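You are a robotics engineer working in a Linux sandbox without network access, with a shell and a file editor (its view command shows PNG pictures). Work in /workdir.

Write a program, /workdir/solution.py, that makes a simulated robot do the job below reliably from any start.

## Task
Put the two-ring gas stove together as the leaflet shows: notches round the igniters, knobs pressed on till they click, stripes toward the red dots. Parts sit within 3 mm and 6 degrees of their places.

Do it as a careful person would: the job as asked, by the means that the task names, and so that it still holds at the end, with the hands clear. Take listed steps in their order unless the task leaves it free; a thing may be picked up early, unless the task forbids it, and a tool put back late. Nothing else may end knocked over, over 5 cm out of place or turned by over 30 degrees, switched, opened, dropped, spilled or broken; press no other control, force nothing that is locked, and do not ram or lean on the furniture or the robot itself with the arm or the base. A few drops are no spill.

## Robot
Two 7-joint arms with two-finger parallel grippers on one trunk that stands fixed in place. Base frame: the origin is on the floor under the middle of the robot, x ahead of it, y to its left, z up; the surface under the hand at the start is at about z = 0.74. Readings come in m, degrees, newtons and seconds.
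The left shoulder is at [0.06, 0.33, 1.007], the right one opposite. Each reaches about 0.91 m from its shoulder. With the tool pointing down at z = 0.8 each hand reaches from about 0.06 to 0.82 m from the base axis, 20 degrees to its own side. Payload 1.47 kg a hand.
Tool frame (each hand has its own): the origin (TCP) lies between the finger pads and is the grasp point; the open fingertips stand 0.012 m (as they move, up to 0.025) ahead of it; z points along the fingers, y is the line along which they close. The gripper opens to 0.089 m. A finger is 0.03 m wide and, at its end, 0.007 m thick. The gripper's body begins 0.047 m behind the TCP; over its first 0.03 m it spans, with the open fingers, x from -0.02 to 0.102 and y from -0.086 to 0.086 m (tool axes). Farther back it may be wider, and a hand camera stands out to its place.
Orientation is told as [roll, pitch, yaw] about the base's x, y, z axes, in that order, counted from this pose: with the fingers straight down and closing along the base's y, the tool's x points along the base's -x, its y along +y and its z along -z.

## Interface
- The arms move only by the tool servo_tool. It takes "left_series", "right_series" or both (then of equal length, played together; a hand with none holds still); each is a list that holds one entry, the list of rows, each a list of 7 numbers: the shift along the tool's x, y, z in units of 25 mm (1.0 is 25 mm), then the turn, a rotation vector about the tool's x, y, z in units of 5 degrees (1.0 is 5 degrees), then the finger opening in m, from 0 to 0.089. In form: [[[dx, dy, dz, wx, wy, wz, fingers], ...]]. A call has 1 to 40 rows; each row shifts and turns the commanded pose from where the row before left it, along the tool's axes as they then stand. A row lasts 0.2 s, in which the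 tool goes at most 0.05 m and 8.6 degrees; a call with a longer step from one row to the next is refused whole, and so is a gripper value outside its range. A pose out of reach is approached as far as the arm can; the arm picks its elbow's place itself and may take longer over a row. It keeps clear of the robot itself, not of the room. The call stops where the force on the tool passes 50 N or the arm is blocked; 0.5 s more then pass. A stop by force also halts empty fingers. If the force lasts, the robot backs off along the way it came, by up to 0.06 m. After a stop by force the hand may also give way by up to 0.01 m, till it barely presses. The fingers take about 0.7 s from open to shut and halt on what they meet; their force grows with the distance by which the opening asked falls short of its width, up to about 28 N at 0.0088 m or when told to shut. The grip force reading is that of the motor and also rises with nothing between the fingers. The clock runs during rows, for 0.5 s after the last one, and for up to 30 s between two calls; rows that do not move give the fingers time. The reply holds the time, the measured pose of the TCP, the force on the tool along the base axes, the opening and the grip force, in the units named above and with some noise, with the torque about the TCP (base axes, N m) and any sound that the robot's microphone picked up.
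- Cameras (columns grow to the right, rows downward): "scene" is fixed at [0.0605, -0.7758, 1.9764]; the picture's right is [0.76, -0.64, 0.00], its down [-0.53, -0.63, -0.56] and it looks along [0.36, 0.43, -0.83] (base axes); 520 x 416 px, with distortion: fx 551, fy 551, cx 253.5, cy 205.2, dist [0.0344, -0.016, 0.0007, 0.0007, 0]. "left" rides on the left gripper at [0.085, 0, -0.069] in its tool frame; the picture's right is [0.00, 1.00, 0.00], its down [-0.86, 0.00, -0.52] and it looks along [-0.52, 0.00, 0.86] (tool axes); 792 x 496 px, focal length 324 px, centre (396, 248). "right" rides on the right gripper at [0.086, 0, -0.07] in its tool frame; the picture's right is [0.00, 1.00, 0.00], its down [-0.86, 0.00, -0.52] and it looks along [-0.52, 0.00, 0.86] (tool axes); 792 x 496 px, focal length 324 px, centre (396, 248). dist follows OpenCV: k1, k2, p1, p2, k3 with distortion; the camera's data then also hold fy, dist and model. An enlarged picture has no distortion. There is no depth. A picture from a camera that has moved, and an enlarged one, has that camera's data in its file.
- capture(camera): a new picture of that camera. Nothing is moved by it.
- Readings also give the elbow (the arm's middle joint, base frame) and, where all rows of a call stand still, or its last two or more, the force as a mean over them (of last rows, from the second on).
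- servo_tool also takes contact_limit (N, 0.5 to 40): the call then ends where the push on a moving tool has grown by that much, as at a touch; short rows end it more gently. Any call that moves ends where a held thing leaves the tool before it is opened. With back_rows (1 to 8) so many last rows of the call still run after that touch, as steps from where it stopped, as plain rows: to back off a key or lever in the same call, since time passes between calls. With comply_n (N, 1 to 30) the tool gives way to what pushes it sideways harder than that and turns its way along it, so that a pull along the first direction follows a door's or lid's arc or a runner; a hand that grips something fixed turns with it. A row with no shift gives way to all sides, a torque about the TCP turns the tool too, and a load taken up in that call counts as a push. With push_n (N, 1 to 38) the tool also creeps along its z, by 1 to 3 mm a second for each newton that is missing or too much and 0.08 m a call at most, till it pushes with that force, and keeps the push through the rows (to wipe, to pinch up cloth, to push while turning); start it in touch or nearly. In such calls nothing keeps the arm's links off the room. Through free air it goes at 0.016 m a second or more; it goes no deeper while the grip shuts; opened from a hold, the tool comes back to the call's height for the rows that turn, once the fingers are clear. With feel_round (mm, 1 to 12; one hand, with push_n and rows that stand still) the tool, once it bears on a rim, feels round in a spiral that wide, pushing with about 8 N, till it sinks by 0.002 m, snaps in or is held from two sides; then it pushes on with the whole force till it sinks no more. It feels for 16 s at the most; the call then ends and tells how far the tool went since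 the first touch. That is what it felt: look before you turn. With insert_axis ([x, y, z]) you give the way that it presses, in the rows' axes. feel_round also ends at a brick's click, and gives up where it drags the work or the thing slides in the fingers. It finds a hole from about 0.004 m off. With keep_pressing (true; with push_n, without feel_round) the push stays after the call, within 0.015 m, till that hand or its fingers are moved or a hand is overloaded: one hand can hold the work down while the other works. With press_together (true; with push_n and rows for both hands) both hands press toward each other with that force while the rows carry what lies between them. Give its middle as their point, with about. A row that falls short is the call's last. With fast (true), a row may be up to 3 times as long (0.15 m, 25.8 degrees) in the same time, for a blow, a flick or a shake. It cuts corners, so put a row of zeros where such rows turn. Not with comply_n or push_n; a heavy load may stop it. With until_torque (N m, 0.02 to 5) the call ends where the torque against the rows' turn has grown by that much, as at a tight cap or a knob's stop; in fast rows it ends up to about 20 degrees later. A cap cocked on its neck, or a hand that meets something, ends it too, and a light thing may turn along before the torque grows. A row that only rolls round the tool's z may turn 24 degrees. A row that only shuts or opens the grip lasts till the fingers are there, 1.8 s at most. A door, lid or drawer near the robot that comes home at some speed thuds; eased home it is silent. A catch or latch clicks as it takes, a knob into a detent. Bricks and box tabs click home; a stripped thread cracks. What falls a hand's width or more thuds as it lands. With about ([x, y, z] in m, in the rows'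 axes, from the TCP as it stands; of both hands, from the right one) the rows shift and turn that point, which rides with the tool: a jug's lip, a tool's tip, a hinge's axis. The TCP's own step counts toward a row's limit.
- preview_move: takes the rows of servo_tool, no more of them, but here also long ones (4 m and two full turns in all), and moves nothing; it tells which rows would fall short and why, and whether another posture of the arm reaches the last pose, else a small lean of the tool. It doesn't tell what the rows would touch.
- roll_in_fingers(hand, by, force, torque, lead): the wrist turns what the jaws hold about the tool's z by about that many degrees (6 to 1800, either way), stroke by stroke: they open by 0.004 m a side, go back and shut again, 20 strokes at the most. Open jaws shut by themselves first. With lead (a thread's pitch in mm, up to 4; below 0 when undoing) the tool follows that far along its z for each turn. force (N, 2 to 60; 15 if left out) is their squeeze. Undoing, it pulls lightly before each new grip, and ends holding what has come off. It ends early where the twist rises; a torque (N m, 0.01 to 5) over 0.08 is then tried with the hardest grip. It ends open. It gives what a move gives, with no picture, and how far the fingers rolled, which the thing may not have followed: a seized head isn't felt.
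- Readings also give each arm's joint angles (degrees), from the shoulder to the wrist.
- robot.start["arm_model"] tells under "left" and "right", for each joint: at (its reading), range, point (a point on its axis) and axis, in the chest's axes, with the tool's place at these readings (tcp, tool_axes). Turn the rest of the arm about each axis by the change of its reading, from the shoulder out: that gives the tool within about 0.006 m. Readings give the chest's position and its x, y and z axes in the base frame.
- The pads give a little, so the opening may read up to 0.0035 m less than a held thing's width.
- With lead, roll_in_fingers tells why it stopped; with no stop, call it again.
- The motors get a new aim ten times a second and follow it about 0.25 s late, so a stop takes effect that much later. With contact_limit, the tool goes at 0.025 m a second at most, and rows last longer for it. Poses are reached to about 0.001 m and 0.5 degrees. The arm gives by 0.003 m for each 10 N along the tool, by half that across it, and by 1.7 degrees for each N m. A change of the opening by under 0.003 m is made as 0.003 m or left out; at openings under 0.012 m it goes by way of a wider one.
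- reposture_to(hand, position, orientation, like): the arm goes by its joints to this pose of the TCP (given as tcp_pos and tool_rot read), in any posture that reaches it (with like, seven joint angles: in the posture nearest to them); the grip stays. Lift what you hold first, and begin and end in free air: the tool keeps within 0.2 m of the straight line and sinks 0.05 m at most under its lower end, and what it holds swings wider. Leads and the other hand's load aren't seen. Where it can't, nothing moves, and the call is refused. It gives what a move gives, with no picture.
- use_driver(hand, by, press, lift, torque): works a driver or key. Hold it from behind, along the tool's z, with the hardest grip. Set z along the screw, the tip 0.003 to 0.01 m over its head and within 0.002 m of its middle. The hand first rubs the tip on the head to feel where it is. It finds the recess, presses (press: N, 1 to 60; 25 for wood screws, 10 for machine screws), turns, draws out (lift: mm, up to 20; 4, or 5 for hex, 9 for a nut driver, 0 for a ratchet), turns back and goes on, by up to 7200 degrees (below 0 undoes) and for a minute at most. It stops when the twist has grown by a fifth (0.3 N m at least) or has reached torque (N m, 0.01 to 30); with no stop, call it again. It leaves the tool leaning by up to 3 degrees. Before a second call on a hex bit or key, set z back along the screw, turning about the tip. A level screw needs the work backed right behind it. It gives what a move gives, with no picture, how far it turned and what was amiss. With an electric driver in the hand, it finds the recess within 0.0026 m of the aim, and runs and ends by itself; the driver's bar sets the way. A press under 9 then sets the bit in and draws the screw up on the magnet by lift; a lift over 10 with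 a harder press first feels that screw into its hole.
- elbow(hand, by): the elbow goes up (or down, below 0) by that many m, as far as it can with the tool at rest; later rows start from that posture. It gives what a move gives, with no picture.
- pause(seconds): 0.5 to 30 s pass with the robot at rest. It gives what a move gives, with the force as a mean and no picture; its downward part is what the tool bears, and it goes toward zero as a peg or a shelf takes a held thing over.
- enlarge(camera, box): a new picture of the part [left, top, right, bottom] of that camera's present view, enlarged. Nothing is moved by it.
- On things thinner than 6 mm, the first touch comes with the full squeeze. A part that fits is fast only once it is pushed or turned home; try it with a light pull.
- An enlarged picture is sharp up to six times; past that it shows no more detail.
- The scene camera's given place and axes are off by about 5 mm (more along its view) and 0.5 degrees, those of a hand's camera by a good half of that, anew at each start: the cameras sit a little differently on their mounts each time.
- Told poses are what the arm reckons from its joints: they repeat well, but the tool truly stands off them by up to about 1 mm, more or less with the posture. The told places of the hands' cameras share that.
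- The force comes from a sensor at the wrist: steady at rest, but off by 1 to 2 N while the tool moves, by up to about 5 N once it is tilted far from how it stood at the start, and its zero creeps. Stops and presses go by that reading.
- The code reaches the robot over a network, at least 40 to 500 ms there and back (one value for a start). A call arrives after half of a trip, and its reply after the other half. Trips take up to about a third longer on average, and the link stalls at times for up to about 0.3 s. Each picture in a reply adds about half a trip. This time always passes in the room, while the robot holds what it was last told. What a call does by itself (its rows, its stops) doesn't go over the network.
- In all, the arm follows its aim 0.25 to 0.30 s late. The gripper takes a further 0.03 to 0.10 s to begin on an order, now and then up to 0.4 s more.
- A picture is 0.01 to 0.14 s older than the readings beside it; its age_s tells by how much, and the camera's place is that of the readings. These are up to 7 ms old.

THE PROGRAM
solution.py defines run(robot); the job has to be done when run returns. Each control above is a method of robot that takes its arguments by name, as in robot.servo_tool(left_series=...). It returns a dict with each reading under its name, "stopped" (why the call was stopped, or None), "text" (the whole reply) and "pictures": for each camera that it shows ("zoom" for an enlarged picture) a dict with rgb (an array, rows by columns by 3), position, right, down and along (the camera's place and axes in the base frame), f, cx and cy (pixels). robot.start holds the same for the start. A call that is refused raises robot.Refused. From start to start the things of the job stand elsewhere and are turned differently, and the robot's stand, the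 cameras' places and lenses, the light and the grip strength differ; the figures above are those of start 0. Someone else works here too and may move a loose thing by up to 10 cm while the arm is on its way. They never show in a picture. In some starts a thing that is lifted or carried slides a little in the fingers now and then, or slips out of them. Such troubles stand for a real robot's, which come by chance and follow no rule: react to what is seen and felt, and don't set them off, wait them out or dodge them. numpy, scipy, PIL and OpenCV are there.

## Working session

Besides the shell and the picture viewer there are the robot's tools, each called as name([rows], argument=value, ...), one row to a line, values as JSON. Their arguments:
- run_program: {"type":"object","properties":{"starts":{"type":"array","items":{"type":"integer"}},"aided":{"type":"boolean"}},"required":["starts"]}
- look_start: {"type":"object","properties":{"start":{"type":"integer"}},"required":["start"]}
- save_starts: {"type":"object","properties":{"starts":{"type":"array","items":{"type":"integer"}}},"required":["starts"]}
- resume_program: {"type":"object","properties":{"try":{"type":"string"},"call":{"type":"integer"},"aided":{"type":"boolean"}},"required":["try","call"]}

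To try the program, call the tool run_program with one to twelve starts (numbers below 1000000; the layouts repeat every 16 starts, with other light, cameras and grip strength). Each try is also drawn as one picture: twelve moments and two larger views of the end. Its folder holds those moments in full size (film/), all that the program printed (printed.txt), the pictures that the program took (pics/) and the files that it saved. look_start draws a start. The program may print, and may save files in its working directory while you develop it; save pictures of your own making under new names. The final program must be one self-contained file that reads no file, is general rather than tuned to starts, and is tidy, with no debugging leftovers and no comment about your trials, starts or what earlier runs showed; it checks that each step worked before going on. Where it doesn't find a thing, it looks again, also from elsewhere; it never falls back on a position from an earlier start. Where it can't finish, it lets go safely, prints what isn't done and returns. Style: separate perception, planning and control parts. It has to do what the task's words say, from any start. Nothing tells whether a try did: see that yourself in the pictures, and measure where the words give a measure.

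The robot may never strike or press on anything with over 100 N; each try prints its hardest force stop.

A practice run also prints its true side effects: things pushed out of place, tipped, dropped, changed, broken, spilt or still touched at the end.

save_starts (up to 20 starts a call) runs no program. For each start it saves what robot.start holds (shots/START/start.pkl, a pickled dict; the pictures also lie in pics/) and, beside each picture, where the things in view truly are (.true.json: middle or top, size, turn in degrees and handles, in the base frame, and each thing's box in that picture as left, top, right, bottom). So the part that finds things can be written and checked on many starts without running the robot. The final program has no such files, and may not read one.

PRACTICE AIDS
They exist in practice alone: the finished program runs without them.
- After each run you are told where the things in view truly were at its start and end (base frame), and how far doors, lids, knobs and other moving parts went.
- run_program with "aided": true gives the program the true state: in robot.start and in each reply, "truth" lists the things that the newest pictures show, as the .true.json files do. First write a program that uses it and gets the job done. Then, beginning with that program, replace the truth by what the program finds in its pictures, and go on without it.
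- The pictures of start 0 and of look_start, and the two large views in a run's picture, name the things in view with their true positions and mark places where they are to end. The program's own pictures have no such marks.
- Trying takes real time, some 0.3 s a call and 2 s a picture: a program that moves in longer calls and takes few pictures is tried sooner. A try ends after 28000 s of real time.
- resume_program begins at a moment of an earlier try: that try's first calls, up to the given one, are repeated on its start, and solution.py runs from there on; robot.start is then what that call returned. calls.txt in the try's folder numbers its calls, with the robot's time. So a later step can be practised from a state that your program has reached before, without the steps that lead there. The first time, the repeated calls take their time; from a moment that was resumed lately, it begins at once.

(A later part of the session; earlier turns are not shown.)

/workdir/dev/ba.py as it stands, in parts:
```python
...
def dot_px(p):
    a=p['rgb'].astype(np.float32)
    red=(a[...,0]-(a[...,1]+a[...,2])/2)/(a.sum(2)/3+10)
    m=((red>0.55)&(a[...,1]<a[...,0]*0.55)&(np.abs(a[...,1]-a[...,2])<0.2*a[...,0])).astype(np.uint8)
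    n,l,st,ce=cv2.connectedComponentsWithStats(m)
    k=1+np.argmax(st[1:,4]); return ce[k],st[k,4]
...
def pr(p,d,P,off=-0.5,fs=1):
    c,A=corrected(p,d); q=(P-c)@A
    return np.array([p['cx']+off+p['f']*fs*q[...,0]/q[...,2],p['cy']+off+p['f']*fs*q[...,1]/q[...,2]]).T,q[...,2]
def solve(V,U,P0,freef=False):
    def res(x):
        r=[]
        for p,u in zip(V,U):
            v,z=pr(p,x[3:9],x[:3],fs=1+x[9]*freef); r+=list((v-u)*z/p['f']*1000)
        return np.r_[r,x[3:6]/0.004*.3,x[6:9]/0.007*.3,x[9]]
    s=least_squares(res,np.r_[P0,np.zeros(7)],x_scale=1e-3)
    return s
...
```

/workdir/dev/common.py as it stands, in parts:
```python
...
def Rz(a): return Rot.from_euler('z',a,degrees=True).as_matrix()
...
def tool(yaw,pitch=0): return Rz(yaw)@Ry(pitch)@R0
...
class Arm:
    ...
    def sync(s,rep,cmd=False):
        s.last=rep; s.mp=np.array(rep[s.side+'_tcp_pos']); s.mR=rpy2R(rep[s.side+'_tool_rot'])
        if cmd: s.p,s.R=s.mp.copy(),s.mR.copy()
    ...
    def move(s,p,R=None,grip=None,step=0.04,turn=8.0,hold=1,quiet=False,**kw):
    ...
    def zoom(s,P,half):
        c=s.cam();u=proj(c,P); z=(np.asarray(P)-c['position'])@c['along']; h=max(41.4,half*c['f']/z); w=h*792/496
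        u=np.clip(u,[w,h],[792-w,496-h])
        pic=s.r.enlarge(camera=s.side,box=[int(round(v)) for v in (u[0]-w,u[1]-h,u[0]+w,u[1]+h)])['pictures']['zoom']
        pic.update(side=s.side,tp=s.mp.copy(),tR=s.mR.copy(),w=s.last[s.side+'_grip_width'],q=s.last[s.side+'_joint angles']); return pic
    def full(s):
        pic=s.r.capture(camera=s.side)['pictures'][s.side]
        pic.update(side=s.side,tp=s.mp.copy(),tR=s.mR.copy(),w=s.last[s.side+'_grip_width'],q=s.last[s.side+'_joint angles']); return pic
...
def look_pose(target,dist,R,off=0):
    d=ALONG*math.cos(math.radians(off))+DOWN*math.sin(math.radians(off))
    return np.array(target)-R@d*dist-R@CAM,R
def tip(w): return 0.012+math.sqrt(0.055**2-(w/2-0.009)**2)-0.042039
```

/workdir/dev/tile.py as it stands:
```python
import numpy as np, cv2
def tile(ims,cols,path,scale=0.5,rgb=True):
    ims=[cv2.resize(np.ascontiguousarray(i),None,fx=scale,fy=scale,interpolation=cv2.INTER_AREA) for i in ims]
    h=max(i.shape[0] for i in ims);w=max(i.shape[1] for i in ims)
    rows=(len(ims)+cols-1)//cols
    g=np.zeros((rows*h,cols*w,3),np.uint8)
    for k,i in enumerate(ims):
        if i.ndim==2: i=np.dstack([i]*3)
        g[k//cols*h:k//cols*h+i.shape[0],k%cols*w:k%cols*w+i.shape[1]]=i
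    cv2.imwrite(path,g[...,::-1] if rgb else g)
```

```bash
cd /workdir; python3 -c "
import pickle,numpy as np
np.set_printoptions(precision=2,suppress=True,linewidth=170)
o=pickle.load(open('runs/007_start10/calib.pkl','rb'))
for side in ('left','right'):
    V=o[side+'dot']+o[side+'fingers'][:2]+o[side+'fingersz'][:2]
    W=o[side+'seat']+o[side+'fingers'][:2]+o[side+'fingersz'][:2]
    for p,q in zip(V,W):
        print(side,p['tR'].T@(p['position']-p['tp'])*1000,(q['position']-p['position'])*1000,p['tR'].T@p['along']*1000, p['tR'].T@p['right']*1000,p['q'])
import json
for s in range(4):
    d=pickle.load(open(f'shots/{s}/start.pkl','rb'))
    for side in('left','right'): print((d['pictures'][side]['position']-d[side+'_tcp_pos'])*1000)
"
```

```text
left [ 86.89  -1.13 -70.2 ] [0. 0. 0.] [-516.55    0.26  856.3 ] [  0.19 999.98  -0.19] [16.3, 9.2, 6.0, 115.9, -1.0, 54.9, -152.3]
left [ 87.5    0.41 -70.2 ] [0.  0.1 0.1] [-516.44    0.59  856.3 ] [ -0.07 999.9   -0.9 ] [19.6, 6.6, 1.8, 119.2, -0.2, 54.2, -78.5]
left [ 86.18   1.04 -70.3 ] [ 0.   0.  -0.1] [-518.68    0.24  855.  ] [  0.19 999.94  -0.3 ] [23.2, 4.8, -0.3, 121.4, 0.0, 53.8, -2.2]
left [ 85.18   0.25 -69.85] [-0.1  0.   0. ] [-517.84   -0.56  855.51] [ -0.92 999.91   0.16] [26.7, 6.5, -2.3, 119.3, 0.4, 54.3, 74.2]
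left [ 85.84  -0.97 -70.45] [0.  0.1 0. ] [-517.06   -1.07  856.01] [  -0.   1000.06    1.21] [30.1, 9.2, -6.7, 115.9, 1.6, 54.9, 147.5]
left [ 85.48   0.09 -70.33] [-0.1 -0.1  0. ] [-518.11   -1.1   855.25] [   0.22 1000.07    1.41] [43.1, 10.9, -5.3, 114.5, -26.2, 63.0, 116.5]
left [ 86.43   1.33 -70.13] [0.1 0.  0. ] [-517.73    0.91  855.55] [   0.05 1000.05   -0.99] [41.9, -14.2, -20.8, 150.9, -9.6, 17.8, 3.8]
left [ 87.14  -0.12 -69.59] [0.1 0.  0. ] [-515.76    1.29  856.7 ] [   0.24 1000.02   -1.32] [47.1, 17.4, -43.5, 110.4, 37.3, 71.5, -128.2]
left [ 86.94  -0.22 -70.68] [0.2 0.2 0.1] [-516.19   -0.15  856.46] [  -0.08 1000.09    0.18] [80.9, 14.5, -46.5, 115.8, -10.9, 58.1, -74.1]
left [ 86.2    1.05 -69.88] [0. 0. 0.] [-517.86    0.34  855.47] [  -0.11 1000.     -0.58] [55.4, 44.3, -49.3, 75.8, 26.5, 93.5, -18.7]
left [ 85.22   0.01 -69.77] [ 0.1 -0.1  0. ] [-517.59   -1.86  855.67] [  -0.49 1000.01    1.92] [69.1, 29.7, -70.8, 110.0, 47.2, 76.7, 45.1]
left [ 86.22   1.23 -69.9 ] [0.1 0.1 0. ] [-517.34    0.34  855.8 ] [ -0.25 999.93  -0.65] [82.6, 17.6, -68.3, 98.4, 16.8, 75.5, -14.1]
left [ 85.44   0.98 -70.1 ] [0. 0. 0.] [-517.89    0.6   855.4 ] [   0.41 1000.01   -0.54] [84.3, 33.1, -59.1, 111.2, 34.4, 55.4, 8.9]
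left [ 85.44   0.98 -70.  ] [0. 0. 0.] [-517.89    0.6   855.4 ] [   0.41 1000.01   -0.54] [84.3, 33.1, -59.1, 111.2, 34.4, 55.4, 8.9]
left [ 85.44   0.98 -70.1 ] [0. 0. 0.] [-517.89    0.6   855.4 ] [   0.41 1000.01   -0.54] [84.3, 33.1, -59.1, 111.2, 34.4, 55.4, 8.9]
left [ 85.44   0.98 -70.1 ] [0. 0. 0.] [-517.89    0.6   855.4 ] [   0.41 1000.01   -0.54] [84.3, 33.1, -59.1, 111.2, 34.4, 55.4, 8.9]
right [ 85.99  -0.71 -69.7 ] [ 0.  -0.2  0.1] [-516.69    0.85  856.3 ] [  1.   999.97  -0.3 ] [0.3, 21.9, 37.9, 103.7, -15.5, 59.8, 158.3]
right [ 86.63  -0.37 -69.95] [0.  0.1 0. ] [-517.22    1.04  855.8 ] [   0.38 1000.02   -0.94] [-13.3, 23.3, 53.5, 107.7, -21.7, 59.7, 88.6]
right [ 86.29   0.23 -69.95] [0.  0.  0.1] [-517.91   -0.76  855.41] [ -0.34 999.98   0.69] [-26.5, 30.1, 68.6, 108.9, -31.8, 63.2, 18.8]
right [ 86.03   0.69 -69.75] [0. 0. 0.] [-517.6    -1.83  855.6 ] [  -1.11 1000.      1.5 ] [-30.8, 43.6, 78.5, 104.8, -45.4, 71.4, -49.5]
right [ 85.77   0.02 -69.55] [ 0.1 -0.1  0. ] [-516.7    -0.54  856.11] [  -0.44 1000.04    0.49] [-28.8, 55.5, 85.2, 100.3, -56.5, 80.1, -119.0]
right [ 85.81   0.25 -69.68] [ 0.  -0.1  0. ] [-516.91   -0.49  856.06] [  0.34 999.97   0.82] [-40.1, 59.7, 83.5, 98.6, -35.8, 73.3, -77.6]
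right [ 86.39   0.49 -70.02] [0.1 0.1 0.1] [-517.64   -0.28  855.69] [ -0.33 999.93   0.05] [-73.1, 15.5, 103.5, 140.0, -33.3, 21.7, 20.6]
right [ 86.33  -0.68 -69.77] [0. 0. 0.] [-517.04    1.35  856.01] [  0.56 999.96  -1.24] [-75.3, -41.4, 108.7, 104.7, 15.6, 61.7, 85.2]
right [ 86.16  -0.61 -69.9 ] [0. 0. 0.] [-517.65    1.64  855.59] [  -0.41 1000.04   -2.13] [-116.5, -31.6, 125.5, 98.5, 44.7, 77.1, 49.2]
right [ 86.72   0.19 -70.1 ] [ 0.  -0.1  0.1] [-518.73   -0.66  854.91] [ -0.23 999.98   0.62] [-128.1, -52.7, 142.1, 54.6, 24.7, 100.1, -14.3]
right [ 85.92   0.13 -69.46] [0.1 0.  0. ] [-516.63   -0.9   856.19] [  0.41 999.97   1.28] [-104.6, -21.1, 147.0, 105.3, -10.0, 59.9, -76.8]
right [ 86.65   0.34 -70.1 ] [0.  0.1 0. ] [-517.39   -0.7   855.81] [   0.39 1000.01    1.1 ] [-112.5, -22.6, 136.4, 85.4, 15.7, 78.5, -13.1]
right [ 86.84  -0.22 -69.9 ] [0. 0. 0.] [-517.99    0.39  855.4 ] [   0.69 1000.      0.06] [-105.9, -36.3, 138.5, 96.3, 27.6, 57.8, 23.1]
right [ 86.84  -0.12 -69.8 ] [0. 0. 0.] [-518.09    0.39  855.4 ] [   0.69 1000.     -0.04] [-105.9, -36.3, 138.5, 96.3, 27.6, 57.8, 23.1]
right [ 86.84  -0.12 -69.9 ] [0. 0. 0.] [-517.99    0.39  855.4 ] [   0.69 1000.     -0.04] [-105.9, -36.3, 138.5, 96.3, 27.6, 57.8, 23.1]
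right [ 86.84  -0.22 -69.8 ] [0. 0. 0.] [-518.09    0.49  855.4 ] [   0.69 1000.     -0.04] [-105.9, -36.3, 138.5, 96.3, 27.6, 57.8, 23.1]
[-85.1   1.2  69.1]
[-86.9  -0.1  69.7]
[-85.4  -1.   70.2]
[-86.3   0.2  69.5]
[-86.4  -0.9  69.9]
[-85.8   0.1  69.6]
[-86.1   0.8  69.9]
[-86.4  -0.7  70.1]
```

```bash
cd /workdir; cat > dev/ba2.py <<'EOF'
import sys; sys.path.insert(0,'dev')
from ba import *
np.set_printoptions(precision=2,suppress=True,linewidth=170)
o=pickle.load(open('runs/007_start10/calib.pkl','rb'))
CAM=np.array([0.0862,0,-0.070]); ALONG=np.array([-0.5175,0,0.8557]); DOWN=np.array([-0.8557,0,-0.5175])
for side,sg in (('left',1),('right',-1)):
    V=o[side+'dot']; U=[dot_px(p)[0] for p in V]
    for mode in (0,1,2):
        W=[dict(p) for p in V]
        for p in W:
            if mode>=1: p['position']=p['tp']+p['tR']@CAM
            if mode==2: p['right']=p['tR'][:,1];p['down']=p['tR']@DOWN;p['along']=p['tR']@ALONG
        s=solve(W,U,np.array([.462,.05+.09*sg,.79]))
        print(side,mode,'P',s.x[:3]*1000,'t',s.x[3:6]*1000,'r',np.degrees(s.x[6:9]),'rms',np.sqrt(np.mean(s.fun[:24]**2)))
    for p in V+o[side+'fingers'][:1]:
        A=np.stack([p['right'],p['down'],p['along']],1); N=np.stack([[0,1,0],DOWN,ALONG],1); Rt=A@N.T
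        print('   ',(p['position']-Rt@CAM-p['tp'])*1000, np.degrees(Rot.from_matrix(Rt@p['tR'].T).as_rotvec()))
EOF
python3 dev/ba2.py
```

```text
left 0 P [447.54 141.4  796.75] t [2.97 2.87 1.11] r [-0.12 -0.15 -0.11] rms 0.0886969355241701
left 1 P [447.69 142.46 796.44] t [2.66 2.86 0.25] r [-0.12 -0.08 -0.02] rms 0.10375713849835733
left 2 P [448.09 142.58 796.35] t [2.76 2.94 0.76] r [-0.06 -0.13  0.  ] rms 0.12123570621549219
    [-0.67 -1.16  0.1 ] [0.01 0.07 0.01]
    [-0.69 -1.29  0.09] [-0.06  0.06 -0.01]
    [-0.56 -0.91  0.42] [0.02 0.08 0.01]
    [-0.55 -0.91 -0.12] [-0.01  0.02 -0.05]
    [-0.68 -0.88  0.4 ] [-0.02  0.07 -0.  ]
    [-0.36 -0.79  0.04] [-0.01  0.08  0.04]
    [-0.49 -1.33  0.23] [-0.04  0.04 -0.02]
    [-0.53 -1.11 -0.07] [-0.07  0.12 -0.02]
    [-0.21 -0.99  0.23] [-0.08  0.03 -0.01]
    [-0.51 -0.95 -0.07] [-0.02  0.03  0.  ]
    [-0.57 -0.84  0.12] [ 0.04  0.09 -0.06]
    [-0.51 -1.14 -0.12] [-0.04  0.   -0.01]
    [-0.79 -1.04  0.14] [-0.03  0.03  0.02]
right 0 P [448.07 -43.32 796.6 ] t [-2.55  3.45 -0.52] r [ 0.28  0.15 -0.23] rms 0.10456318133779632
right 1 P [447.34 -43.13 796.84] t [-2.44  3.31 -1.2 ] r [ 0.19  0.07 -0.06] rms 0.1207506791069147
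right 2 P [447.46 -43.15 796.57] t [-2.31  3.25 -1.38] r [ 0.21  0.05 -0.16] rms 0.11651264576749938
    [ 0.6  -0.11 -0.4 ] [-0.04  0.04  0.06]
    [ 0.52 -0.08 -0.07] [-0.05  0.02  0.02]
    [ 0.14 -0.09 -0.  ] [ 0.01  0.05 -0.02]
    [ 0.52  0.01 -0.24] [-0.04  0.08 -0.07]
    [ 0.37 -0.   -0.52] [-0.03  0.05 -0.02]
    [ 0.27  0.01 -0.5 ] [0.01 0.05 0.03]
    [ 0.38 -0.28  0.09] [ 0.01  0.01 -0.02]
    [ 0.59  0.1  -0.19] [-0.07  0.04  0.  ]
    [ 0.35  0.36 -0.06] [-0.06  0.11  0.02]
    [0.46 0.17 0.07] [-0.03  0.08 -0.03]
    [ 0.3  -0.29 -0.51] [-0.    0.09 -0.  ]
    [0.55 0.02 0.08] [0.06 0.03 0.02]
    [ 0.6   0.16 -0.05] [0.   0.03 0.04]
```

```bash
cd /workdir; cat > dev/rz.py <<'EOF'
import sys; sys.path.insert(0,'dev')
from ba import *
from scipy.ndimage import map_coordinates, maximum_filter
from scipy.optimize import minimize
np.set_printoptions(precision=2,suppress=True,linewidth=170)
def grads(p,s=1.0):
    a=np.sqrt(p['rgb'].astype(np.float32)+4); a=cv2.GaussianBlur(a,(0,0),s)
    return cv2.Sobel(a,-1,1,0)/8,cv2.Sobel(a,-1,0,1)/8
def samp(im,u):
    return cv2.remap(im,u[...,0].astype(np.float32),u[...,1].astype(np.float32),cv2.INTER_LINEAR)
th=np.linspace(0,2*np.pi,120,endpoint=False)
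def cs(V,G,d,c,rs,z,R=np.eye(3),g0=0.15):
    E=np.stack([np.cos(th),np.sin(th),0*th],1); T=np.stack([-np.sin(th),np.cos(th),0*th],1)
    P=c+(np.asarray(rs)[:,None,None]*E+[0,0,z])@R.T; out=0
    for p,(gx,gy) in zip(V,G):
        u=pr(p,d,P.reshape(-1,3))[0].reshape(len(rs),-1,2); t=pr(p,d,(P+T@R.T*1e-4).reshape(-1,3))[0].reshape(len(rs),-1,2)-u
        t/=np.linalg.norm(t,axis=2,keepdims=True)
        g=np.linalg.norm(samp(gx,u)*t[...,1:]-samp(gy,u)*t[...,:1],axis=2)
        out=out+(g/(g+g0)).mean(1)
    return out/len(V)
def fit_circle(V,d,c,r):
    x=np.r_[c,r]*1000
    for s in (12,6,3,1.2):
        G=[grads(p,s) for p in V]
        x=minimize(lambda x:-cs(V,G,d,x[:3]/1000,[x[3]/1000],0,g0=1)[0],x,method='Nelder-Mead',options=dict(initial_simplex=x+np.r_[np.zeros((1,4)),np.eye(4)*s/10],xatol=.01,fatol=1e-6)).x
    return x/1000
def rzmap(V,d,c,rmax,z0,z1,path,R=np.eye(3),step=1e-4,n=14):
    G=[grads(p) for p in V]; rs=np.arange(0.001,rmax,step); zs=np.arange(z0,z1,step)
    M=np.array([cs(V,G,d,c,rs,z,R) for z in zs])
    pk=np.argwhere((M==maximum_filter(M,(15,5))))
    pk=sorted(pk,key=lambda k:-M[tuple(k)])[:n]
    print([(round(float(rs[j])*1000,1),round(float(zs[i])*1000,1),round(float(M[i,j]),2)) for i,j in pk])
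    im=(np.clip((M-M.min())/(M.max()-M.min()),0,1)*255).astype(np.uint8)[::-1]
    if path: cv2.imwrite(path,im)
    return im
if __name__=='__main__':
    o=pickle.load(open('runs/007_start10/calib.pkl','rb')); ims=[]
    for side,sg in (('left',1),('right',-1)):
        V=o[side+'dot']; s=solve(V,[dot_px(p)[0] for p in V],np.array([.462,.05+.09*sg,.79])); d=s.x[3:9]; dot=s.x[:3]
        S=o[side+'seat']
        def brass(p):
            a=p['rgb'].astype(float); m=((a[...,0]>200)&(a[...,2]<.55*a[...,0])&(a[...,1]>.7*a[...,0])).astype(np.uint8)
            n,l,st,ce=cv2.connectedComponentsWithStats(m); k=1+np.argmax(st[1:,4]); return ce[k]
        t=least_squares(lambda P:np.concatenate([pr(S[i],d,P)[0]-brass(S[i]) for i in (5,6,7,2)]),dot+[.1,0,0]).x
        print('nozzle',(t-dot)*1000)
        x=fit_circle(S,d,np.r_[t[:2],dot[2]+.002],.030); print('seat',(x[:3]-dot)*1000,x[3]*1000)
        ims.append(rzmap(S,d,np.r_[x[:2],dot[2]],.036,-.003,.022,None))
        x=fit_circle(V,d,dot+[-.025,0,.003],.009); print('collar',(x[:3]-dot)*1000,x[3]*1000)
        ims.append(rzmap(V,d,np.r_[x[:2],dot[2]],.012,-.003,.022,None,n=6))
        x=fit_circle(V,d,dot,.004); print('dot',(x[:3]-dot)*1000,x[3]*1000)
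    cv2.imwrite('tmp/a.png',np.hstack(ims))
EOF
time python3 dev/rz.py
```

```text
Traceback (most recent call last):
  File "/workdir/dev/rz.py", line 44, in <module>
    t=least_squares(lambda P:np.concatenate([pr(S[i],d,P)[0]-brass(S[i]) for i in (5,6,7,2)]),dot+[.1,0,0]).x
      ~~~~~~~~~~~~~^^^^^^^^^^^^^^^^^^^^^^^^^^^^^^^^^^^^^^^^^^^^^^^^^^^^^^^^^^^^^^^^^^^^^^^^^^^^^^^^^^^^^^^^
  File "/workdir/dev/rz.py", line 44, in <lambda>
    t=least_squares(lambda P:np.concatenate([pr(S[i],d,P)[0]-brass(S[i]) for i in (5,6,7,2)]),dot+[.1,0,0]).x
                                                             ~~~~~^^^^^^
  File "/workdir/dev/rz.py", line 43, in brass
    n,l,st,ce=cv2.connectedComponentsWithStats(m); k=1+np.argmax(st[1:,4]); return ce[k]
                                                       ~~~~~~~~~^^^^^^^^^^
ValueError: attempt to get argmax of an empty sequence

real	0m0.510s
user	0m0.502s
sys	0m0.134s
```

View /workdir/tmp/a.png

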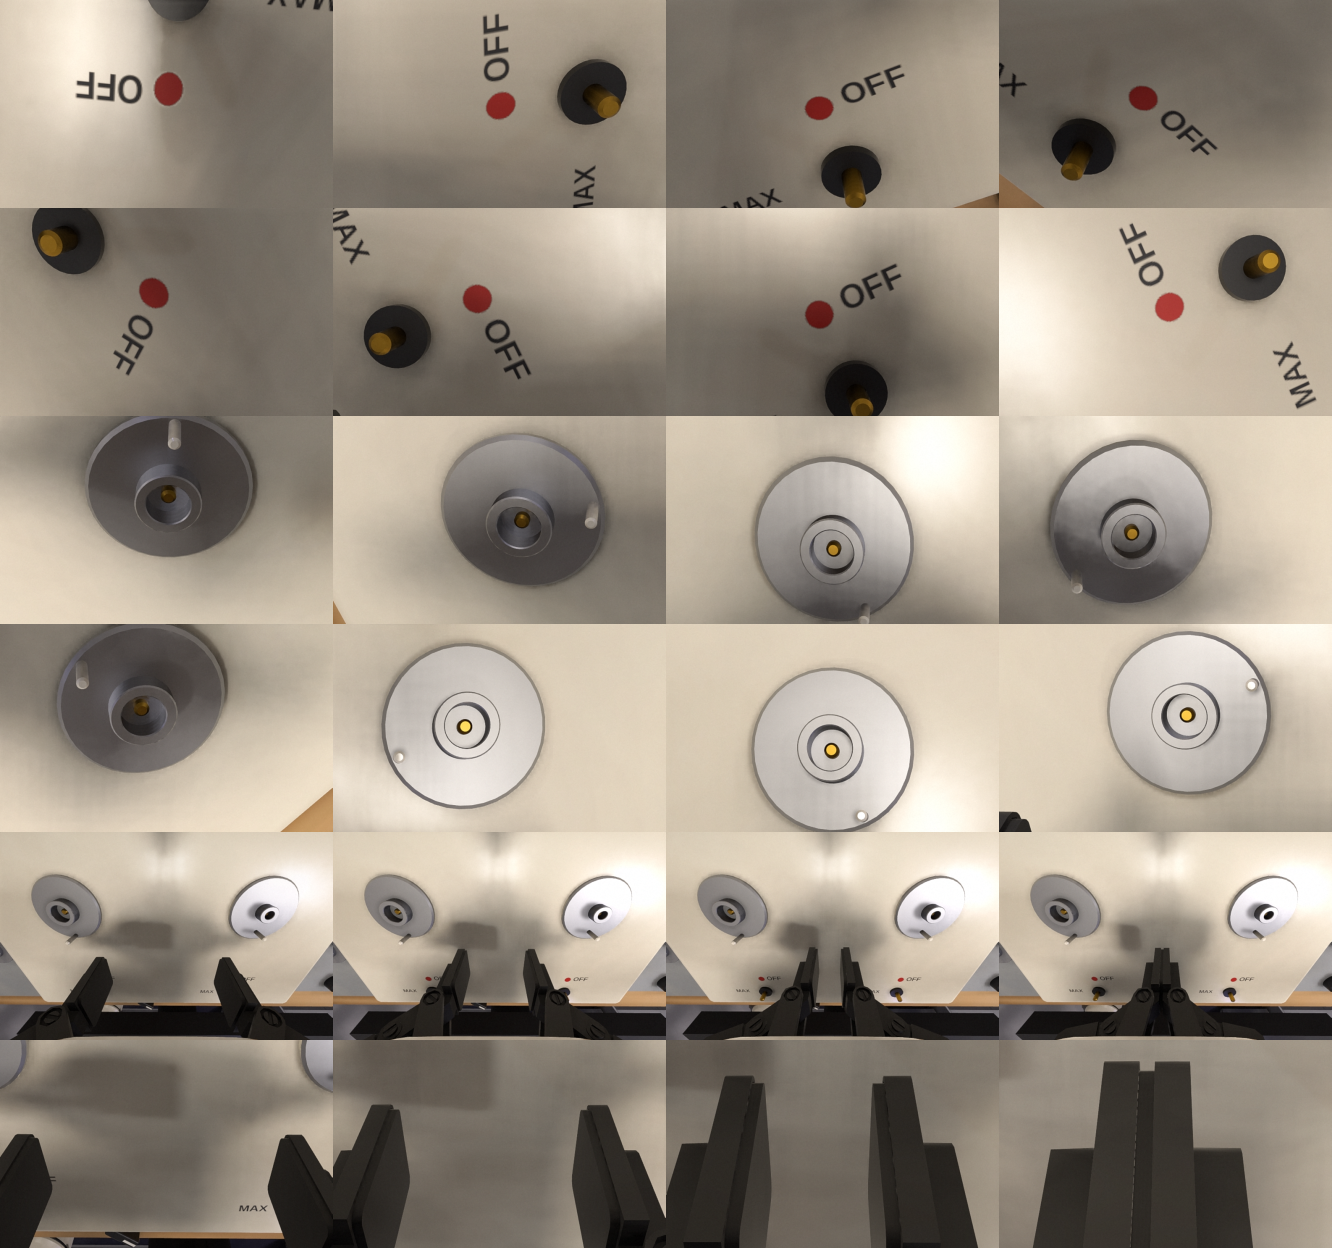

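```bash
cd /workdir; sed -i 's/(a\[...,0\]>200)&(a\[...,2\]<.55\*a\[...,0\])&(a\[...,1\]>.7\*a\[...,0\])/(a[...,0]>90)\&(a[...,2]<.5*a[...,0])\&(a[...,1]>.65*a[...,0])/; s/for i in (5,6,7,2)/for i in (5,6,7)/' dev/rz.py; time python3 dev/rz.py
```

```text
nozzle [96.18  0.01 10.46]
seat [96.63  0.07  1.99] 30.84279536456591
[(2.8, 6.5, 0.88), (1.8, 7.6, 0.88), (8.0, 11.9, 0.84), (29.3, 3.5, 0.79), (11.4, 12.4, 0.74), (30.9, 2.0, 0.74), (12.0, 12.0, 0.72), (7.7, 4.3, 0.58), (12.1, 4.2, 0.58), (1.0, -0.7, 0.57), (7.4, 7.6, 0.56), (12.3, 8.7, 0.55), (1.1, 2.8, 0.54), (1.0, -3.0, 0.53)]
collar [-25.32   0.12  -0.05] 9.395791851805996
[(3.0, 13.1, 0.63), (9.4, -0.0, 0.6), (9.0, 2.0, 0.6), (2.1, 14.3, 0.58), (3.1, 2.3, 0.56), (3.2, 8.5, 0.48)]
dot [0.03 0.   0.08] 3.9971591693399215
nozzle [95.67  0.29 10.71]
seat [96.33  0.97  0.13] 31.395055828454232
[(3.9, 12.1, 0.79), (2.2, 6.9, 0.75), (2.7, 10.6, 0.69), (2.4, 10.3, 0.68), (2.5, 13.1, 0.65), (31.4, 0.2, 0.62), (7.7, 12.2, 0.61), (1.4, 15.3, 0.6), (29.6, 3.5, 0.59), (2.8, 1.9, 0.59), (30.5, 1.8, 0.59), (7.5, 3.0, 0.52), (6.2, -1.3, 0.52), (6.2, -0.1, 0.52)]
collar [-25.14  -0.16   0.15] 9.362300044848581
[(9.0, 2.1, 0.67), (3.0, 13.1, 0.67), (9.3, 0.1, 0.65), (2.2, 14.4, 0.65), (3.1, 2.5, 0.58), (3.1, 6.7, 0.52)]
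dot [0.03 0.01 0.08] 3.9697636667608363
real	0m25.673s
user	0m25.222s
sys	0m0.656s
```

```bash
cd /workdir; cat dev/common.py > solution.py; cat >> solution.py <<'EOF'
def run(robot):
    L=Arm(robot,'left');Rr=Arm(robot,'right')
    T={}
    for t in robot.start['truth']: T.setdefault(t['name'],[]).append(t)
    out={}
    def add(k,v): out.setdefault(k,[]).append(v)
    top=0.7963
    dots={'left':np.array([.4477,.1425,top]),'right':np.array([.4474,-.0431,top])}
    def get(n,sg): return sorted(T[n],key=lambda t:-sg*t['centre'][1])[0]
    def park(A): A.move([0.4,0.4*(1 if A is L else -1),1.05],tool(180),quiet=True)
    park(L);park(Rr)
    jobs=[('drip dish',L,0),('drip dish',Rr,0),('large burner head',L,.0035),('small burner head',Rr,.0035),('large flame ring',L,.0155),('small flame ring',Rr,.0155),('large burner lid',L,.022),('small burner lid',Rr,.022),('round pan support',Rr,0),('stove knob',L,.002),('stove knob',Rr,.002)]
    for n,A,h in jobs:
        sg=1 if A is L else -1; B=Rr if A is L else L; key=n+A.side
        t=get(n,sg); c=np.array([*t['centre'][:2],0.74 if t['foot_top_z'][0]<.745 else .7487]); w=t['size'][0]
        print('==',n,A.side,c)
        goal=dots[A.side]+[.0966,0,h]; yaw=180; turn=0; off=np.zeros(3); z=.002; op=w+.014
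        if 'dish' in n: off=np.array([0,.0558*sg,0]); w=.0045; z=.004; op=.022
        if 'head' in n: turn=-90-t['yaw']; yaw=180-turn
        if 'support' in n:
            turn=(-t['yaw']+45)%90-45; yaw=135-turn; off=Rz(yaw)@[.045,0,0]; w=.004; z=.034; op=.025
        if 'knob' in n:
            turn=(-90-t['yaw']+180)%360-180; yaw=180-turn; w=.010; z=.0145; op=.028; goal=dots[A.side]+[-.0252,0,h]
        d=off+[0,0,z+tip(w)]
        for yw,pt in ((180,25),(90,0),(270,-12),(180,-12)):
            p,R=look_pose(c+[0,0,.008],.25 if t['size'][0]>.1 else .22,tool(yw,pt),-8)
            A.move(p,R,quiet=True); add(key+'lying',A.zoom(c+[0,0,t['size'][2]/2],t['size'][0]*.62))
        A.move(c+d+[0,0,.06],tool(yaw),grip=op,quiet=True)
        A.move(c+d,step=.005,contact_limit=6)
        A.move(A.p,grip=0,hold=4)
        A.move(A.p+[0,0,.03],step=.01); A.move([A.p[0],A.p[1],.95],quiet=True)
        held=A.R.T@-d
        add(key+'held',A.zoom(A.mp+A.mR@held+[0,0,t['size'][2]/2],t['size'][0]*.62)); add(key+'heldfull',A.full())
        if not (A is Rr and ('dish' in n or 'knob' in n)):
            A.move([.42,.06*sg,1.08],tool(180),quiet=True)
            P=A.mp+A.mR@held+[0,0,t['size'][2]/2]
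            for pt in (-59,-95):
                p,R=look_pose(P,.27 if t['size'][0]>.1 else .22,tool(90*sg,pt),0)
                B.move(p,R,quiet=True); add(key+'side',B.zoom(P,t['size'][0]*.5))
            B.move(B.p+[0,-.08*sg,.05],quiet=True); park(B)
        d=Rz(turn)@d
        A.move(goal+d+[0,0,.07],tool(yaw+turn),quiet=True)
        add(key+'hover',A.full())
        A.move(goal+d+[0,0,.022],step=.01)
        A.move(goal+d+[0,0,-.002],step=.0015,contact_limit=4,hold=0)
        print('   height',(A.mp-d-dots[A.side])*1000)
        if 'knob' in n:
            for f in (10,20,30):
                A.move(A.p,hold=8,push_n=f); A.sync(A.last,True); print('   height',(A.mp-d-dots[A.side])*1000)
        A.move(A.p,grip=w+.012,hold=3)
        A.move(A.p+[0,0,.08],step=.015,quiet=True)
        for yw,pt in ((180,25),(90,0),(270,-12)):
            p,R=look_pose(goal+[0,0,.008],.25 if t['size'][0]>.1 else .22,tool(yw,pt),-8)
            A.move(p,R,grip=.089,quiet=True); add(key+'placed',A.zoom(goal+[0,0,t['size'][2]/2],t['size'][0]*.62))
        park(A)
    pickle.dump(out,open('parts.pkl','wb'))
EOF
```

```text
(no output)
```

run_program(starts=[10], aided=true)

```text
start 10: the program ran to its end; ended at 756 s after 379 calls; force stops 0; side effects: none; picture: runs/008_start10/film.png
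truly, at the start (base frame, m): two-ring gas stove middle [0.527, 0.05, 0.778], turned -90.0 degrees; drip dish middle [0.372, 0.474, 0.755], turned -178.0 degrees; large burner head middle [0.471, 0.307, 0.757], turned -125.0 degrees; large flame ring middle [0.557, 0.32, 0.754], turned 13.0 degrees; large burner lid middle [0.707, 0.433, 0.744], turned 74.0 degrees; round pan support middle [0.568, 0.525, 0.77], turned -29.0 degrees; drip dish middle [0.442, -0.386, 0.755], turned -80.0 degrees; small burner head middle [0.492, -0.219, 0.757], turned -55.0 degrees; small flame ring middle [0.566, -0.255, 0.754], turned -104.0 degrees; small burner lid middle [0.652, -0.22, 0.753], turned -90.0 degrees; round pan support middle [0.621, -0.387, 0.772], turned 12.0 degrees; stove knob middle [0.337, 0.088, 0.753], turned 138.0 degrees; stove knob middle [0.393, -0.261, 0.762], turned -90.0 degrees; grey drying board middle [0.527, -0.297, 0.744], turned -90.0 degrees; grey drying board middle [0.506, 0.385, 0.744], turned -90.0 degrees; stove leaflet middle [0.842, 0.092, 0.873], turned -81.0 degrees
truly, at the end (base frame, m): two-ring gas stove middle [0.527, 0.05, 0.778], turned -90.0 degrees; drip dish middle [0.545, 0.143, 0.802], turned -179.0 degrees; large burner head middle [0.545, 0.143, 0.808], turned -90.0 degrees; large flame ring middle [0.543, 0.112, 0.814], turned 27.0 degrees; large burner lid middle [0.731, 0.344, 0.744], turned 76.0 degrees; round pan support middle [0.568, 0.525, 0.77], turned -29.0 degrees; drip dish middle [0.545, -0.044, 0.802], turned -80.0 degrees; small burner head middle [0.545, -0.042, 0.808], turned -91.0 degrees; small burner lid middle [0.546, -0.042, 0.823], turned -90.0 degrees; round pan support middle [0.544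, -0.043, 0.819], turned 0.0 degrees; stove knob middle [0.423, 0.143, 0.812], turned -90.0 degrees; stove knob middle [0.423, -0.043, 0.812], turned -90.0 degrees; grey drying board middle [0.506, 0.385, 0.744], turned -90.0 degrees; grey drying board middle [0.527, -0.297, 0.744], turned -90.0 degrees
mmanded pose now lies on the row's line, as far along as the tool got"]
   height [-24.1         -0.4         17.88464739]
l [0.4236 0.1421 0.8535] err [ 0.4  0.  -9.3] F [-0.3, 2.3, 9.9] M [0.0, -0.02, 0.01] w 0.0108 27.8 None 
   height [-23.7         -0.4          8.58464739]
l [0.424  0.1421 0.8442] err [ 0.6  0.2 -1.5] F [-2.0, 4.8, 19.0] M [0.04, 0.22, -0.02] w 0.0108 28.3 None ['heard: snap']
   height [-23.1         -0.2          7.08464739]
l [0.4246 0.1423 0.8427] err [ 0.2  0.1 -1.1] F [-7.7, 5.4, 29.9] M [0.09, 0.12, -0.03] w 0.0108 27.6 None 
   height [-22.9         -0.1          5.98464739]
l [0.4248 0.1424 0.8416] err [-0.1  0.1  0. ] F [0.2, 0.1, 0.1] M [0.01, 0.02, 0.01] w 0.022 0.1 None 
l [0.4248 0.1424 0.9216] err [ -0.7  -0.2 -14.1] F [-0.1, 0.2, -0.2] M [0.0, -0.01, 0.0] w 0.022 0.1 None 
== stove knob right [ 0.393  -0.261   0.7487]
r [ 0.393 -0.261  0.788] err [0.1 0.  0.2] F [-0.5, 0.3, -0.4] M [-0.05, -0.07, 0.01] w 0.0276 0.0 None 
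r [ 0.393 -0.261  0.788] err [0.1 0.  0.2] F [-0.4, 0.1, -0.4] M [-0.02, -0.07, 0.0] w 0.0108 27.7 None 
r [ 0.393 -0.261  0.818] err [ 0.2 -0.2 -0.3] F [-0.2, 0.2, -0.6] M [-0.02, -0.04, -0.01] w 0.0108 28.0 None 
r [ 0.4222 -0.0431  0.8596] err [0.8 0.6 0.6] F [-0.6, 0.1, -0.6] M [-0.02, -0.1, 0.0] w 0.0108 28.0 None 
r [ 0.4222 -0.0431  0.8356] err [ 1.1  0.2 12.4] F [-0.8, 0.0, -0.4] M [0.0, -0.12, 0.0] w 0.0108 27.8 stopped in row 11 (right hand): the force on the tool changed by as much as was asked; the commanded pose now lies on the row's line, as far along as the tool got ["stopped in row 11 (right hand): the force on the tool changed by as much as was asked; the commanded pose now lies on the row's line, as far along as the tool got"]
   height [-24.1          0.2         12.38464739]
r [ 0.4233 -0.0429  0.848 ] err [ 0.2  0.1 -9. ] F [-3.5, -4.0, 11.2] M [-0.16, 0.0, 0.02] w 0.0108 28.5 None 
   height [-23.9          0.3          3.38464739]
r [ 0.4235 -0.0428  0.839 ] err [ 0.1 -0.3 -1.1] F [-7.3, -7.0, 20.6] M [-0.21, 0.08, 0.02] w 0.0108 27.7 None ['heard: snap']
   height [-23.8          0.           2.28464739]
r [ 0.4236 -0.0431  0.8379] err [ 0.  -0.1 -0.8] F [-11.1, -9.4, 30.1] M [-0.31, 0.14, 0.02] w 0.0108 27.8 None 
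   height [-23.8         -0.1          1.48464739]
r [ 0.4236 -0.0432  0.8371] err [0.1 0.  0.1] F [-0.4, 0.0, -0.1] M [0.0, -0.1, 0.01] w 0.022 0.0 None 
r [ 0.4236 -0.0432  0.9171] err [ -0.7   0.1 -13.1] F [-0.5, 0.2, -0.6] M [-0.02, -0.08, 0.0] w 0.022 0.1 None
```

```bash
cd /workdir; grep -v "^$" runs/008*/printed.txt | cut -c1-220 | head -75
```

```text
== drip dish left [0.372  0.474  0.7487]
l [0.372  0.5298 0.7772] err [-0.7 -0.1 -0.6] F [0.1, -0.1, 1.1] M [0.02, 0.0, 0.0] w 0.0217 0.1 None 
l [0.372  0.5298 0.7772] err [-0.6 -0.2 -0.2] F [0.3, -0.5, 1.5] M [-0.13, -0.02, 0.06] w 0.0055 26.7 None 
l [0.372  0.5298 0.8072] err [-1.  -0.2 -0.6] F [0.3, -0.3, -0.4] M [0.07, 0.05, 0.0] w 0.0051 26.6 None 
l [0.5443 0.1983 0.8468] err [ 0.3  0.9 -1.3] F [0.1, -0.2, -0.6] M [0.06, 0.02, -0.01] w 0.0051 27.1 None 
l [0.5443 0.1983 0.8228] err [0.4 0.3 0.6] F [0.9, -0.6, 0.7] M [-0.09, 0.06, 0.04] w 0.0055 26.4 stopped in row 17 (left hand): the force on the tool changed by as much as was asked; the commanded pose now lies on the r
   height [97.          0.3        -1.44522391]
l [0.5447 0.1986 0.8234] err [-0.2  0.2  0. ] F [0.1, -0.7, 0.7] M [0.04, 0.04, 0.0] w 0.016 0.2 None 
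== drip dish right [ 0.442  -0.386   0.7487]
r [ 0.442  -0.4418  0.7772] err [-0.6 -0.9  1.3] F [-0.1, 0.0, 0.0] M [0.0, -0.02, 0.0] w 0.022 0.0 None 
r [ 0.442  -0.4418  0.7772] err [-0.2 -0.9  1.1] F [-0.7, -0.1, 2.8] M [0.08, 0.12, 0.03] w 0.0044 26.1 None 
r [ 0.442  -0.4418  0.8072] err [-0.4 -0.7  0.8] F [-0.2, 0.0, -0.7] M [-0.02, -0.04, -0.01] w 0.004 25.5 None 
r [ 0.544  -0.0989  0.8468] err [ 0.2 -1.3  1.4] F [-0.1, 0.0, -0.9] M [-0.03, -0.02, 0.01] w 0.004 25.8 None 
r [ 0.544  -0.0989  0.8228] err [ 0.  -0.5  2.9] F [-0.2, 2.0, 1.5] M [0.27, -0.01, 0.0] w 0.0044 26.3 None 
   height [96.6        -0.5         0.85477609]
r [ 0.544  -0.0989  0.8228] err [ 0.1 -1.   1.4] F [0.0, 0.1, -0.4] M [-0.01, 0.0, 0.0] w 0.016 0.1 None 
== large burner head left [0.471  0.307  0.7487]
l [0.471  0.307  0.7721] err [0.4 0.8 1.5] F [0.4, -0.5, 0.4] M [0.07, 0.04, 0.01] w 0.0709 0.1 None 
l [0.471  0.307  0.7721] err [0.7 0.8 1.7] F [0.1, -0.1, 3.1] M [-0.02, 0.07, 0.01] w 0.0572 27.5 None 
l [0.471  0.307  0.8021] err [0.4 1.1 1.2] F [0.4, 0.1, -0.6] M [-0.02, 0.04, 0.0] w 0.0572 27.7 None 
l [0.5443 0.1425 0.8452] err [-0.6  0.1  0.4] F [0.3, -0.3, -0.6] M [0.05, 0.04, -0.01] w 0.0572 27.8 None 
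l [0.5443 0.1425 0.8212] err [-0.6  0.   3.5] F [0.5, -0.6, 0.4] M [0.06, 0.03, 0.01] w 0.0572 27.8 stopped in row 17 (left hand): the force on the tool changed by as much as was asked; the commanded pose now lies on the
   height [96.          0.          5.01186708]
l [0.5437 0.1425 0.8247] err [0. 0. 0.] F [0.2, -0.2, 0.3] M [0.04, 0.02, 0.0] w 0.0688 0.1 None 
== small burner head right [ 0.492  -0.219   0.7487]
r [ 0.492  -0.219   0.7737] err [-0.2 -1.5  0.5] F [-0.3, 0.0, -0.2] M [0.0, -0.05, 0.0] w 0.0608 0.1 None 
r [ 0.492  -0.219   0.7737] err [-0.3 -1.4  0.5] F [-0.2, -0.1, 0.1] M [0.0, -0.04, 0.0] w 0.0464 27.9 None 
r [ 0.492  -0.219   0.8037] err [-0.8 -1.6 -0. ] F [-0.6, 0.1, -0.8] M [-0.01, -0.09, 0.0] w 0.0464 28.1 None 
r [ 0.544  -0.0431  0.8468] err [ 0.7 -1.8 -0.5] F [-0.3, 0.0, -0.7] M [0.0, -0.05, 0.0] w 0.0464 27.5 None 
r [ 0.544  -0.0431  0.8228] err [ 0.9 -1.6 11.5] F [-0.4, 0.0, 0.1] M [0.02, -0.1, 0.01] w 0.0464 27.7 stopped in row 12 (right hand): the force on the tool changed by as much as was asked; the commanded pose now lies on
   height [97.5        -1.6        12.98478245]
r [ 0.5449 -0.0447  0.8343] err [0. 0. 0.] F [-0.3, 0.1, -0.3] M [-0.01, -0.04, 0.01] w 0.0587 0.1 None 
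== large flame ring left [0.557  0.32   0.7487]
l [0.557  0.32   0.7737] err [ 0.  -0.2 -0.5] F [0.5, -0.5, -0.2] M [0.08, 0.06, 0.0] w 0.0608 0.0 None 
l [0.557  0.32   0.7737] err [ 0.  -0.6 -0.3] F [0.3, -0.2, 0.1] M [0.04, 0.05, -0.01] w 0.0464 26.9 None 
l [0.557  0.32   0.8037] err [ 0.4 -0.3 -0.3] F [0.6, 0.0, -0.9] M [0.01, 0.07, 0.0] w 0.0464 27.8 None 
l [0.5443 0.1425 0.8588] err [-0.5 -0.9 -0.3] F [0.4, -0.1, -0.5] M [0.02, 0.05, 0.0] w 0.0464 27.8 None 
l [0.5443 0.1425 0.8348] err [ 0.  -1.1  1.6] F [-0.1, 0.3, 0.8] M [0.0, -0.01, 0.0] w 0.0464 27.5 stopped in row 17 (left hand): the force on the tool changed by as much as was asked; the commanded pose now lies on the 
   height [96.6        -1.1        15.08478245]
l [0.5443 0.1414 0.8364] err [0. 0. 0.] F [0.3, 0.1, 0.3] M [0.0, 0.03, 0.0] w 0.0583 0.0 None 
== small flame ring right [ 0.566  -0.255   0.7487]
r [ 0.566  -0.255   0.7749] err [-1.4  1.4  0.6] F [-0.5, -0.1, -0.1] M [0.02, -0.08, 0.0] w 0.0496 0.0 None 
r [ 0.566  -0.255   0.7749] err [-1.4  1.5  0.8] F [-0.5, 0.2, 0.0] M [0.01, -0.1, 0.01] w 0.0355 27.9 None 
r [ 0.566  -0.255   0.8049] err [-0.7  1.5  0.8] F [-0.8, -0.2, -1.1] M [0.03, -0.11, 0.0] w 0.0355 27.6 None 
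r [ 0.544  -0.0431  0.86  ] err [-1.   1.1  1.8] F [-0.3, 0.0, -0.8] M [0.0, -0.06, 0.0] w 0.0355 27.7 None 
r [ 0.544  -0.0431  0.836 ] err [-0.5  1.   2.7] F [-0.6, -0.7, 0.9] M [-0.03, -0.11, 0.0] w 0.0355 28.4 None 
   height [96.1         1.         16.18036013]
r [ 0.544  -0.0431  0.836 ] err [-1.3  1.7  1.7] F [-0.5, 0.0, -0.3] M [0.0, -0.08, 0.01] w 0.0477 0.2 None 
== large burner lid left [0.707 0.433 0.74 ]
l [0.7356 0.433  0.8776] err [-11.8   9.3  -1.4] F [0.0, 0.0, -0.5] M [0.0, 0.0, 0.0] w 0.0883 0.0 None ['left hand out of reach, approached as far as the arm can: row 10 (row 10: the arm is stretched; short by 0.003 m a
l [0.707  0.433  0.7638] err [0.  0.4 0.4] F [0.3, -0.3, -0.3] M [0.06, 0.03, 0.0] w 0.0684 0.0 None 
l [0.707  0.433  0.7638] err [0.3 0.4 1.1] F [0.0, 0.1, 2.0] M [0.02, 0.02, 0.01] w 0.0 21.6 None 
l [0.707  0.433  0.7938] err [-0.4  0.   0.2] F [-0.1, 0.0, -0.5] M [0.02, -0.03, 0.0] w 0.0 21.8 None 
l [0.5443 0.1425 0.8641] err [ 0.3  0.  -0.1] F [-0.2, 0.0, -0.1] M [0.03, -0.05, 0.0] w 0.0 21.9 None 
l [0.5443 0.1425 0.8401] err [-0.3 -0.3  1.3] F [0.0, -0.1, 0.6] M [0.04, -0.06, -0.01] w 0.0 22.4 stopped in row 17 (left hand): the force on the tool changed by as much as was asked; the commanded pose now lies on the 
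   height [96.3        -0.3        21.34372995]
l [0.544  0.1422 0.8414] err [-0.1  0.1 -0.4] F [0.4, -0.3, -0.1] M [0.07, 0.03, -0.01] w 0.0673 0.2 None 
== small burner lid right [ 0.652  -0.22    0.7487]
r [ 0.652  -0.22    0.7741] err [-1.7  2.2  0.8] F [-0.5, -0.2, -0.4] M [0.04, -0.08, 0.0] w 0.0576 0.1 None 
r [ 0.652  -0.22    0.7741] err [-1.6  2.2  1.2] F [-0.5, -0.1, -0.6] M [0.03, -0.08, 0.02] w 0.0445 28.0 None 
r [ 0.652  -0.22    0.8041] err [-1.2  1.8  0.9] F [-0.5, 0.0, -1.2] M [0.01, -0.09, 0.01] w 0.0445 27.6 None 
r [ 0.42 -0.06  1.08] err [1.2 0.1 4.4] F [-0.5, -0.1, -1.1] M [0.01, -0.06, 0.0] w 0.0445 27.3 None 
r [ 0.544  -0.0431  0.8657] err [ 0.   0.5 -0.3] F [-0.5, 0.1, -1.5] M [-0.01, -0.08, 0.01] w 0.0445 27.8 None 
r [ 0.544  -0.0431  0.8417] err [0.4 0.8 3.4] F [-0.7, -0.1, -0.4] M [0.03, -0.09, 0.01] w 0.0445 27.6 stopped in row 17 (right hand): the force on the tool changed by as much as was asked; the commanded pose now lies on
   height [97.          0.8        23.39744314]
r [ 0.5444 -0.0423  0.8451] err [0. 0. 0.] F [-0.5, 0.0, -0.7] M [0.0, -0.08, 0.01] w 0.056 0.0 None 
== round pan support right [ 0.621  -0.387   0.7487]
r [ 0.5833 -0.3625  0.8072] err [-1.1 -1.1  0.3] F [-0.4, 0.0, -0.4] M [0.01, -0.07, 0.01] w 0.0249 0.0 None 
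r [ 0.5833 -0.3625  0.8072] err [-1.2 -1.2  0.4] F [-1.0, 0.0, 1.9] M [0.11, 0.05, 0.0] w 0.004 26.2 None 
r [ 0.5833 -0.3625  0.8372] err [-1.7 -0.9  0.9] F [-0.5, 0.2, -2.4] M [0.02, -0.02, 0.0] w 0.004 26.0 None 
r [ 0.5122 -0.0113  0.8768] err [-0.8 -0.4 -0.2] F [-0.4, 0.0, -2.3] M [0.06, -0.02, 0.0] w 0.004 26.6 None 
r [ 0.5122 -0.0113  0.8528] err [-0.1 -0.3  3.2] F [-0.4, -0.2, -2.2] M [0.08, -0.02, 0.01] w 0.004 26.2 stopped in row 17 (right hand): the force on the tool changed by as much as was asked; the commanded pose now lies 
   height [96.51980515 -0.31980515  1.18627321]
r [ 0.5121 -0.0116  0.856 ] err [0.1 0.  0.4] F [-0.4, -0.1, -0.8] M [0.01, -0.08, 0.0] w 0.016 0.0 None 
== stove knob left [0.337 0.088 0.74 ]
```

```bash
cd /workdir; grep -A6 "== stove knob left" runs/008*/printed.txt | cut -c1-150; python3 -c "
import pickle,sys
sys.path.insert(0,'dev')
from tile import *
o=pickle.load(open('runs/008_start10/parts.pkl','rb'))
ks=[k for k in o if k.endswith('side') and 'large burner lid' not in k]; print(ks)
tile([p['rgb'] for k in ks for p in o[k]],4,'tmp/a.png',0.55)
"
```

```text
== stove knob left [0.337 0.088 0.74 ]
l [0.337  0.088  0.7793] err [ 0.6 -2.   0.6] F [-0.1, 0.3, -0.2] M [-0.03, -0.03, 0.01] w 0.0276 0.0 None 
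l [0.337  0.088  0.7793] err [ 0.6 -2.   0.6] F [-0.1, -0.2, 0.1] M [0.06, -0.01, 0.01] w 0.0112 27.8 None 
l [0.337  0.088  0.8093] err [ 0.8 -2.   0.8] F [0.0, 0.2, -0.1] M [-0.01, -0.01, 0.01] w 0.0108 28.0 None 
l [0.4225 0.1425 0.8596] err [ 0.5 -1.  -0.5] F [-0.2, 0.1, 0.3] M [0.02, -0.05, 0.01] w 0.0108 27.9 None 
l [0.4225 0.1425 0.8356] err [ 1.1 -0.4 17.9] F [-0.1, 0.6, 0.4] M [-0.02, -0.09, 0.0] w 0.0108 28.0 stopped in row 7 (left hand): the force on the to
   height [-24.1         -0.4         17.88464739]
['drip dishleftside', 'large burner headleftside', 'small burner headrightside', 'large flame ringleftside', 'small flame ringrightside', 'small burner lidrightside', 'round pan supportrightside', 'stove knobleftside']
```

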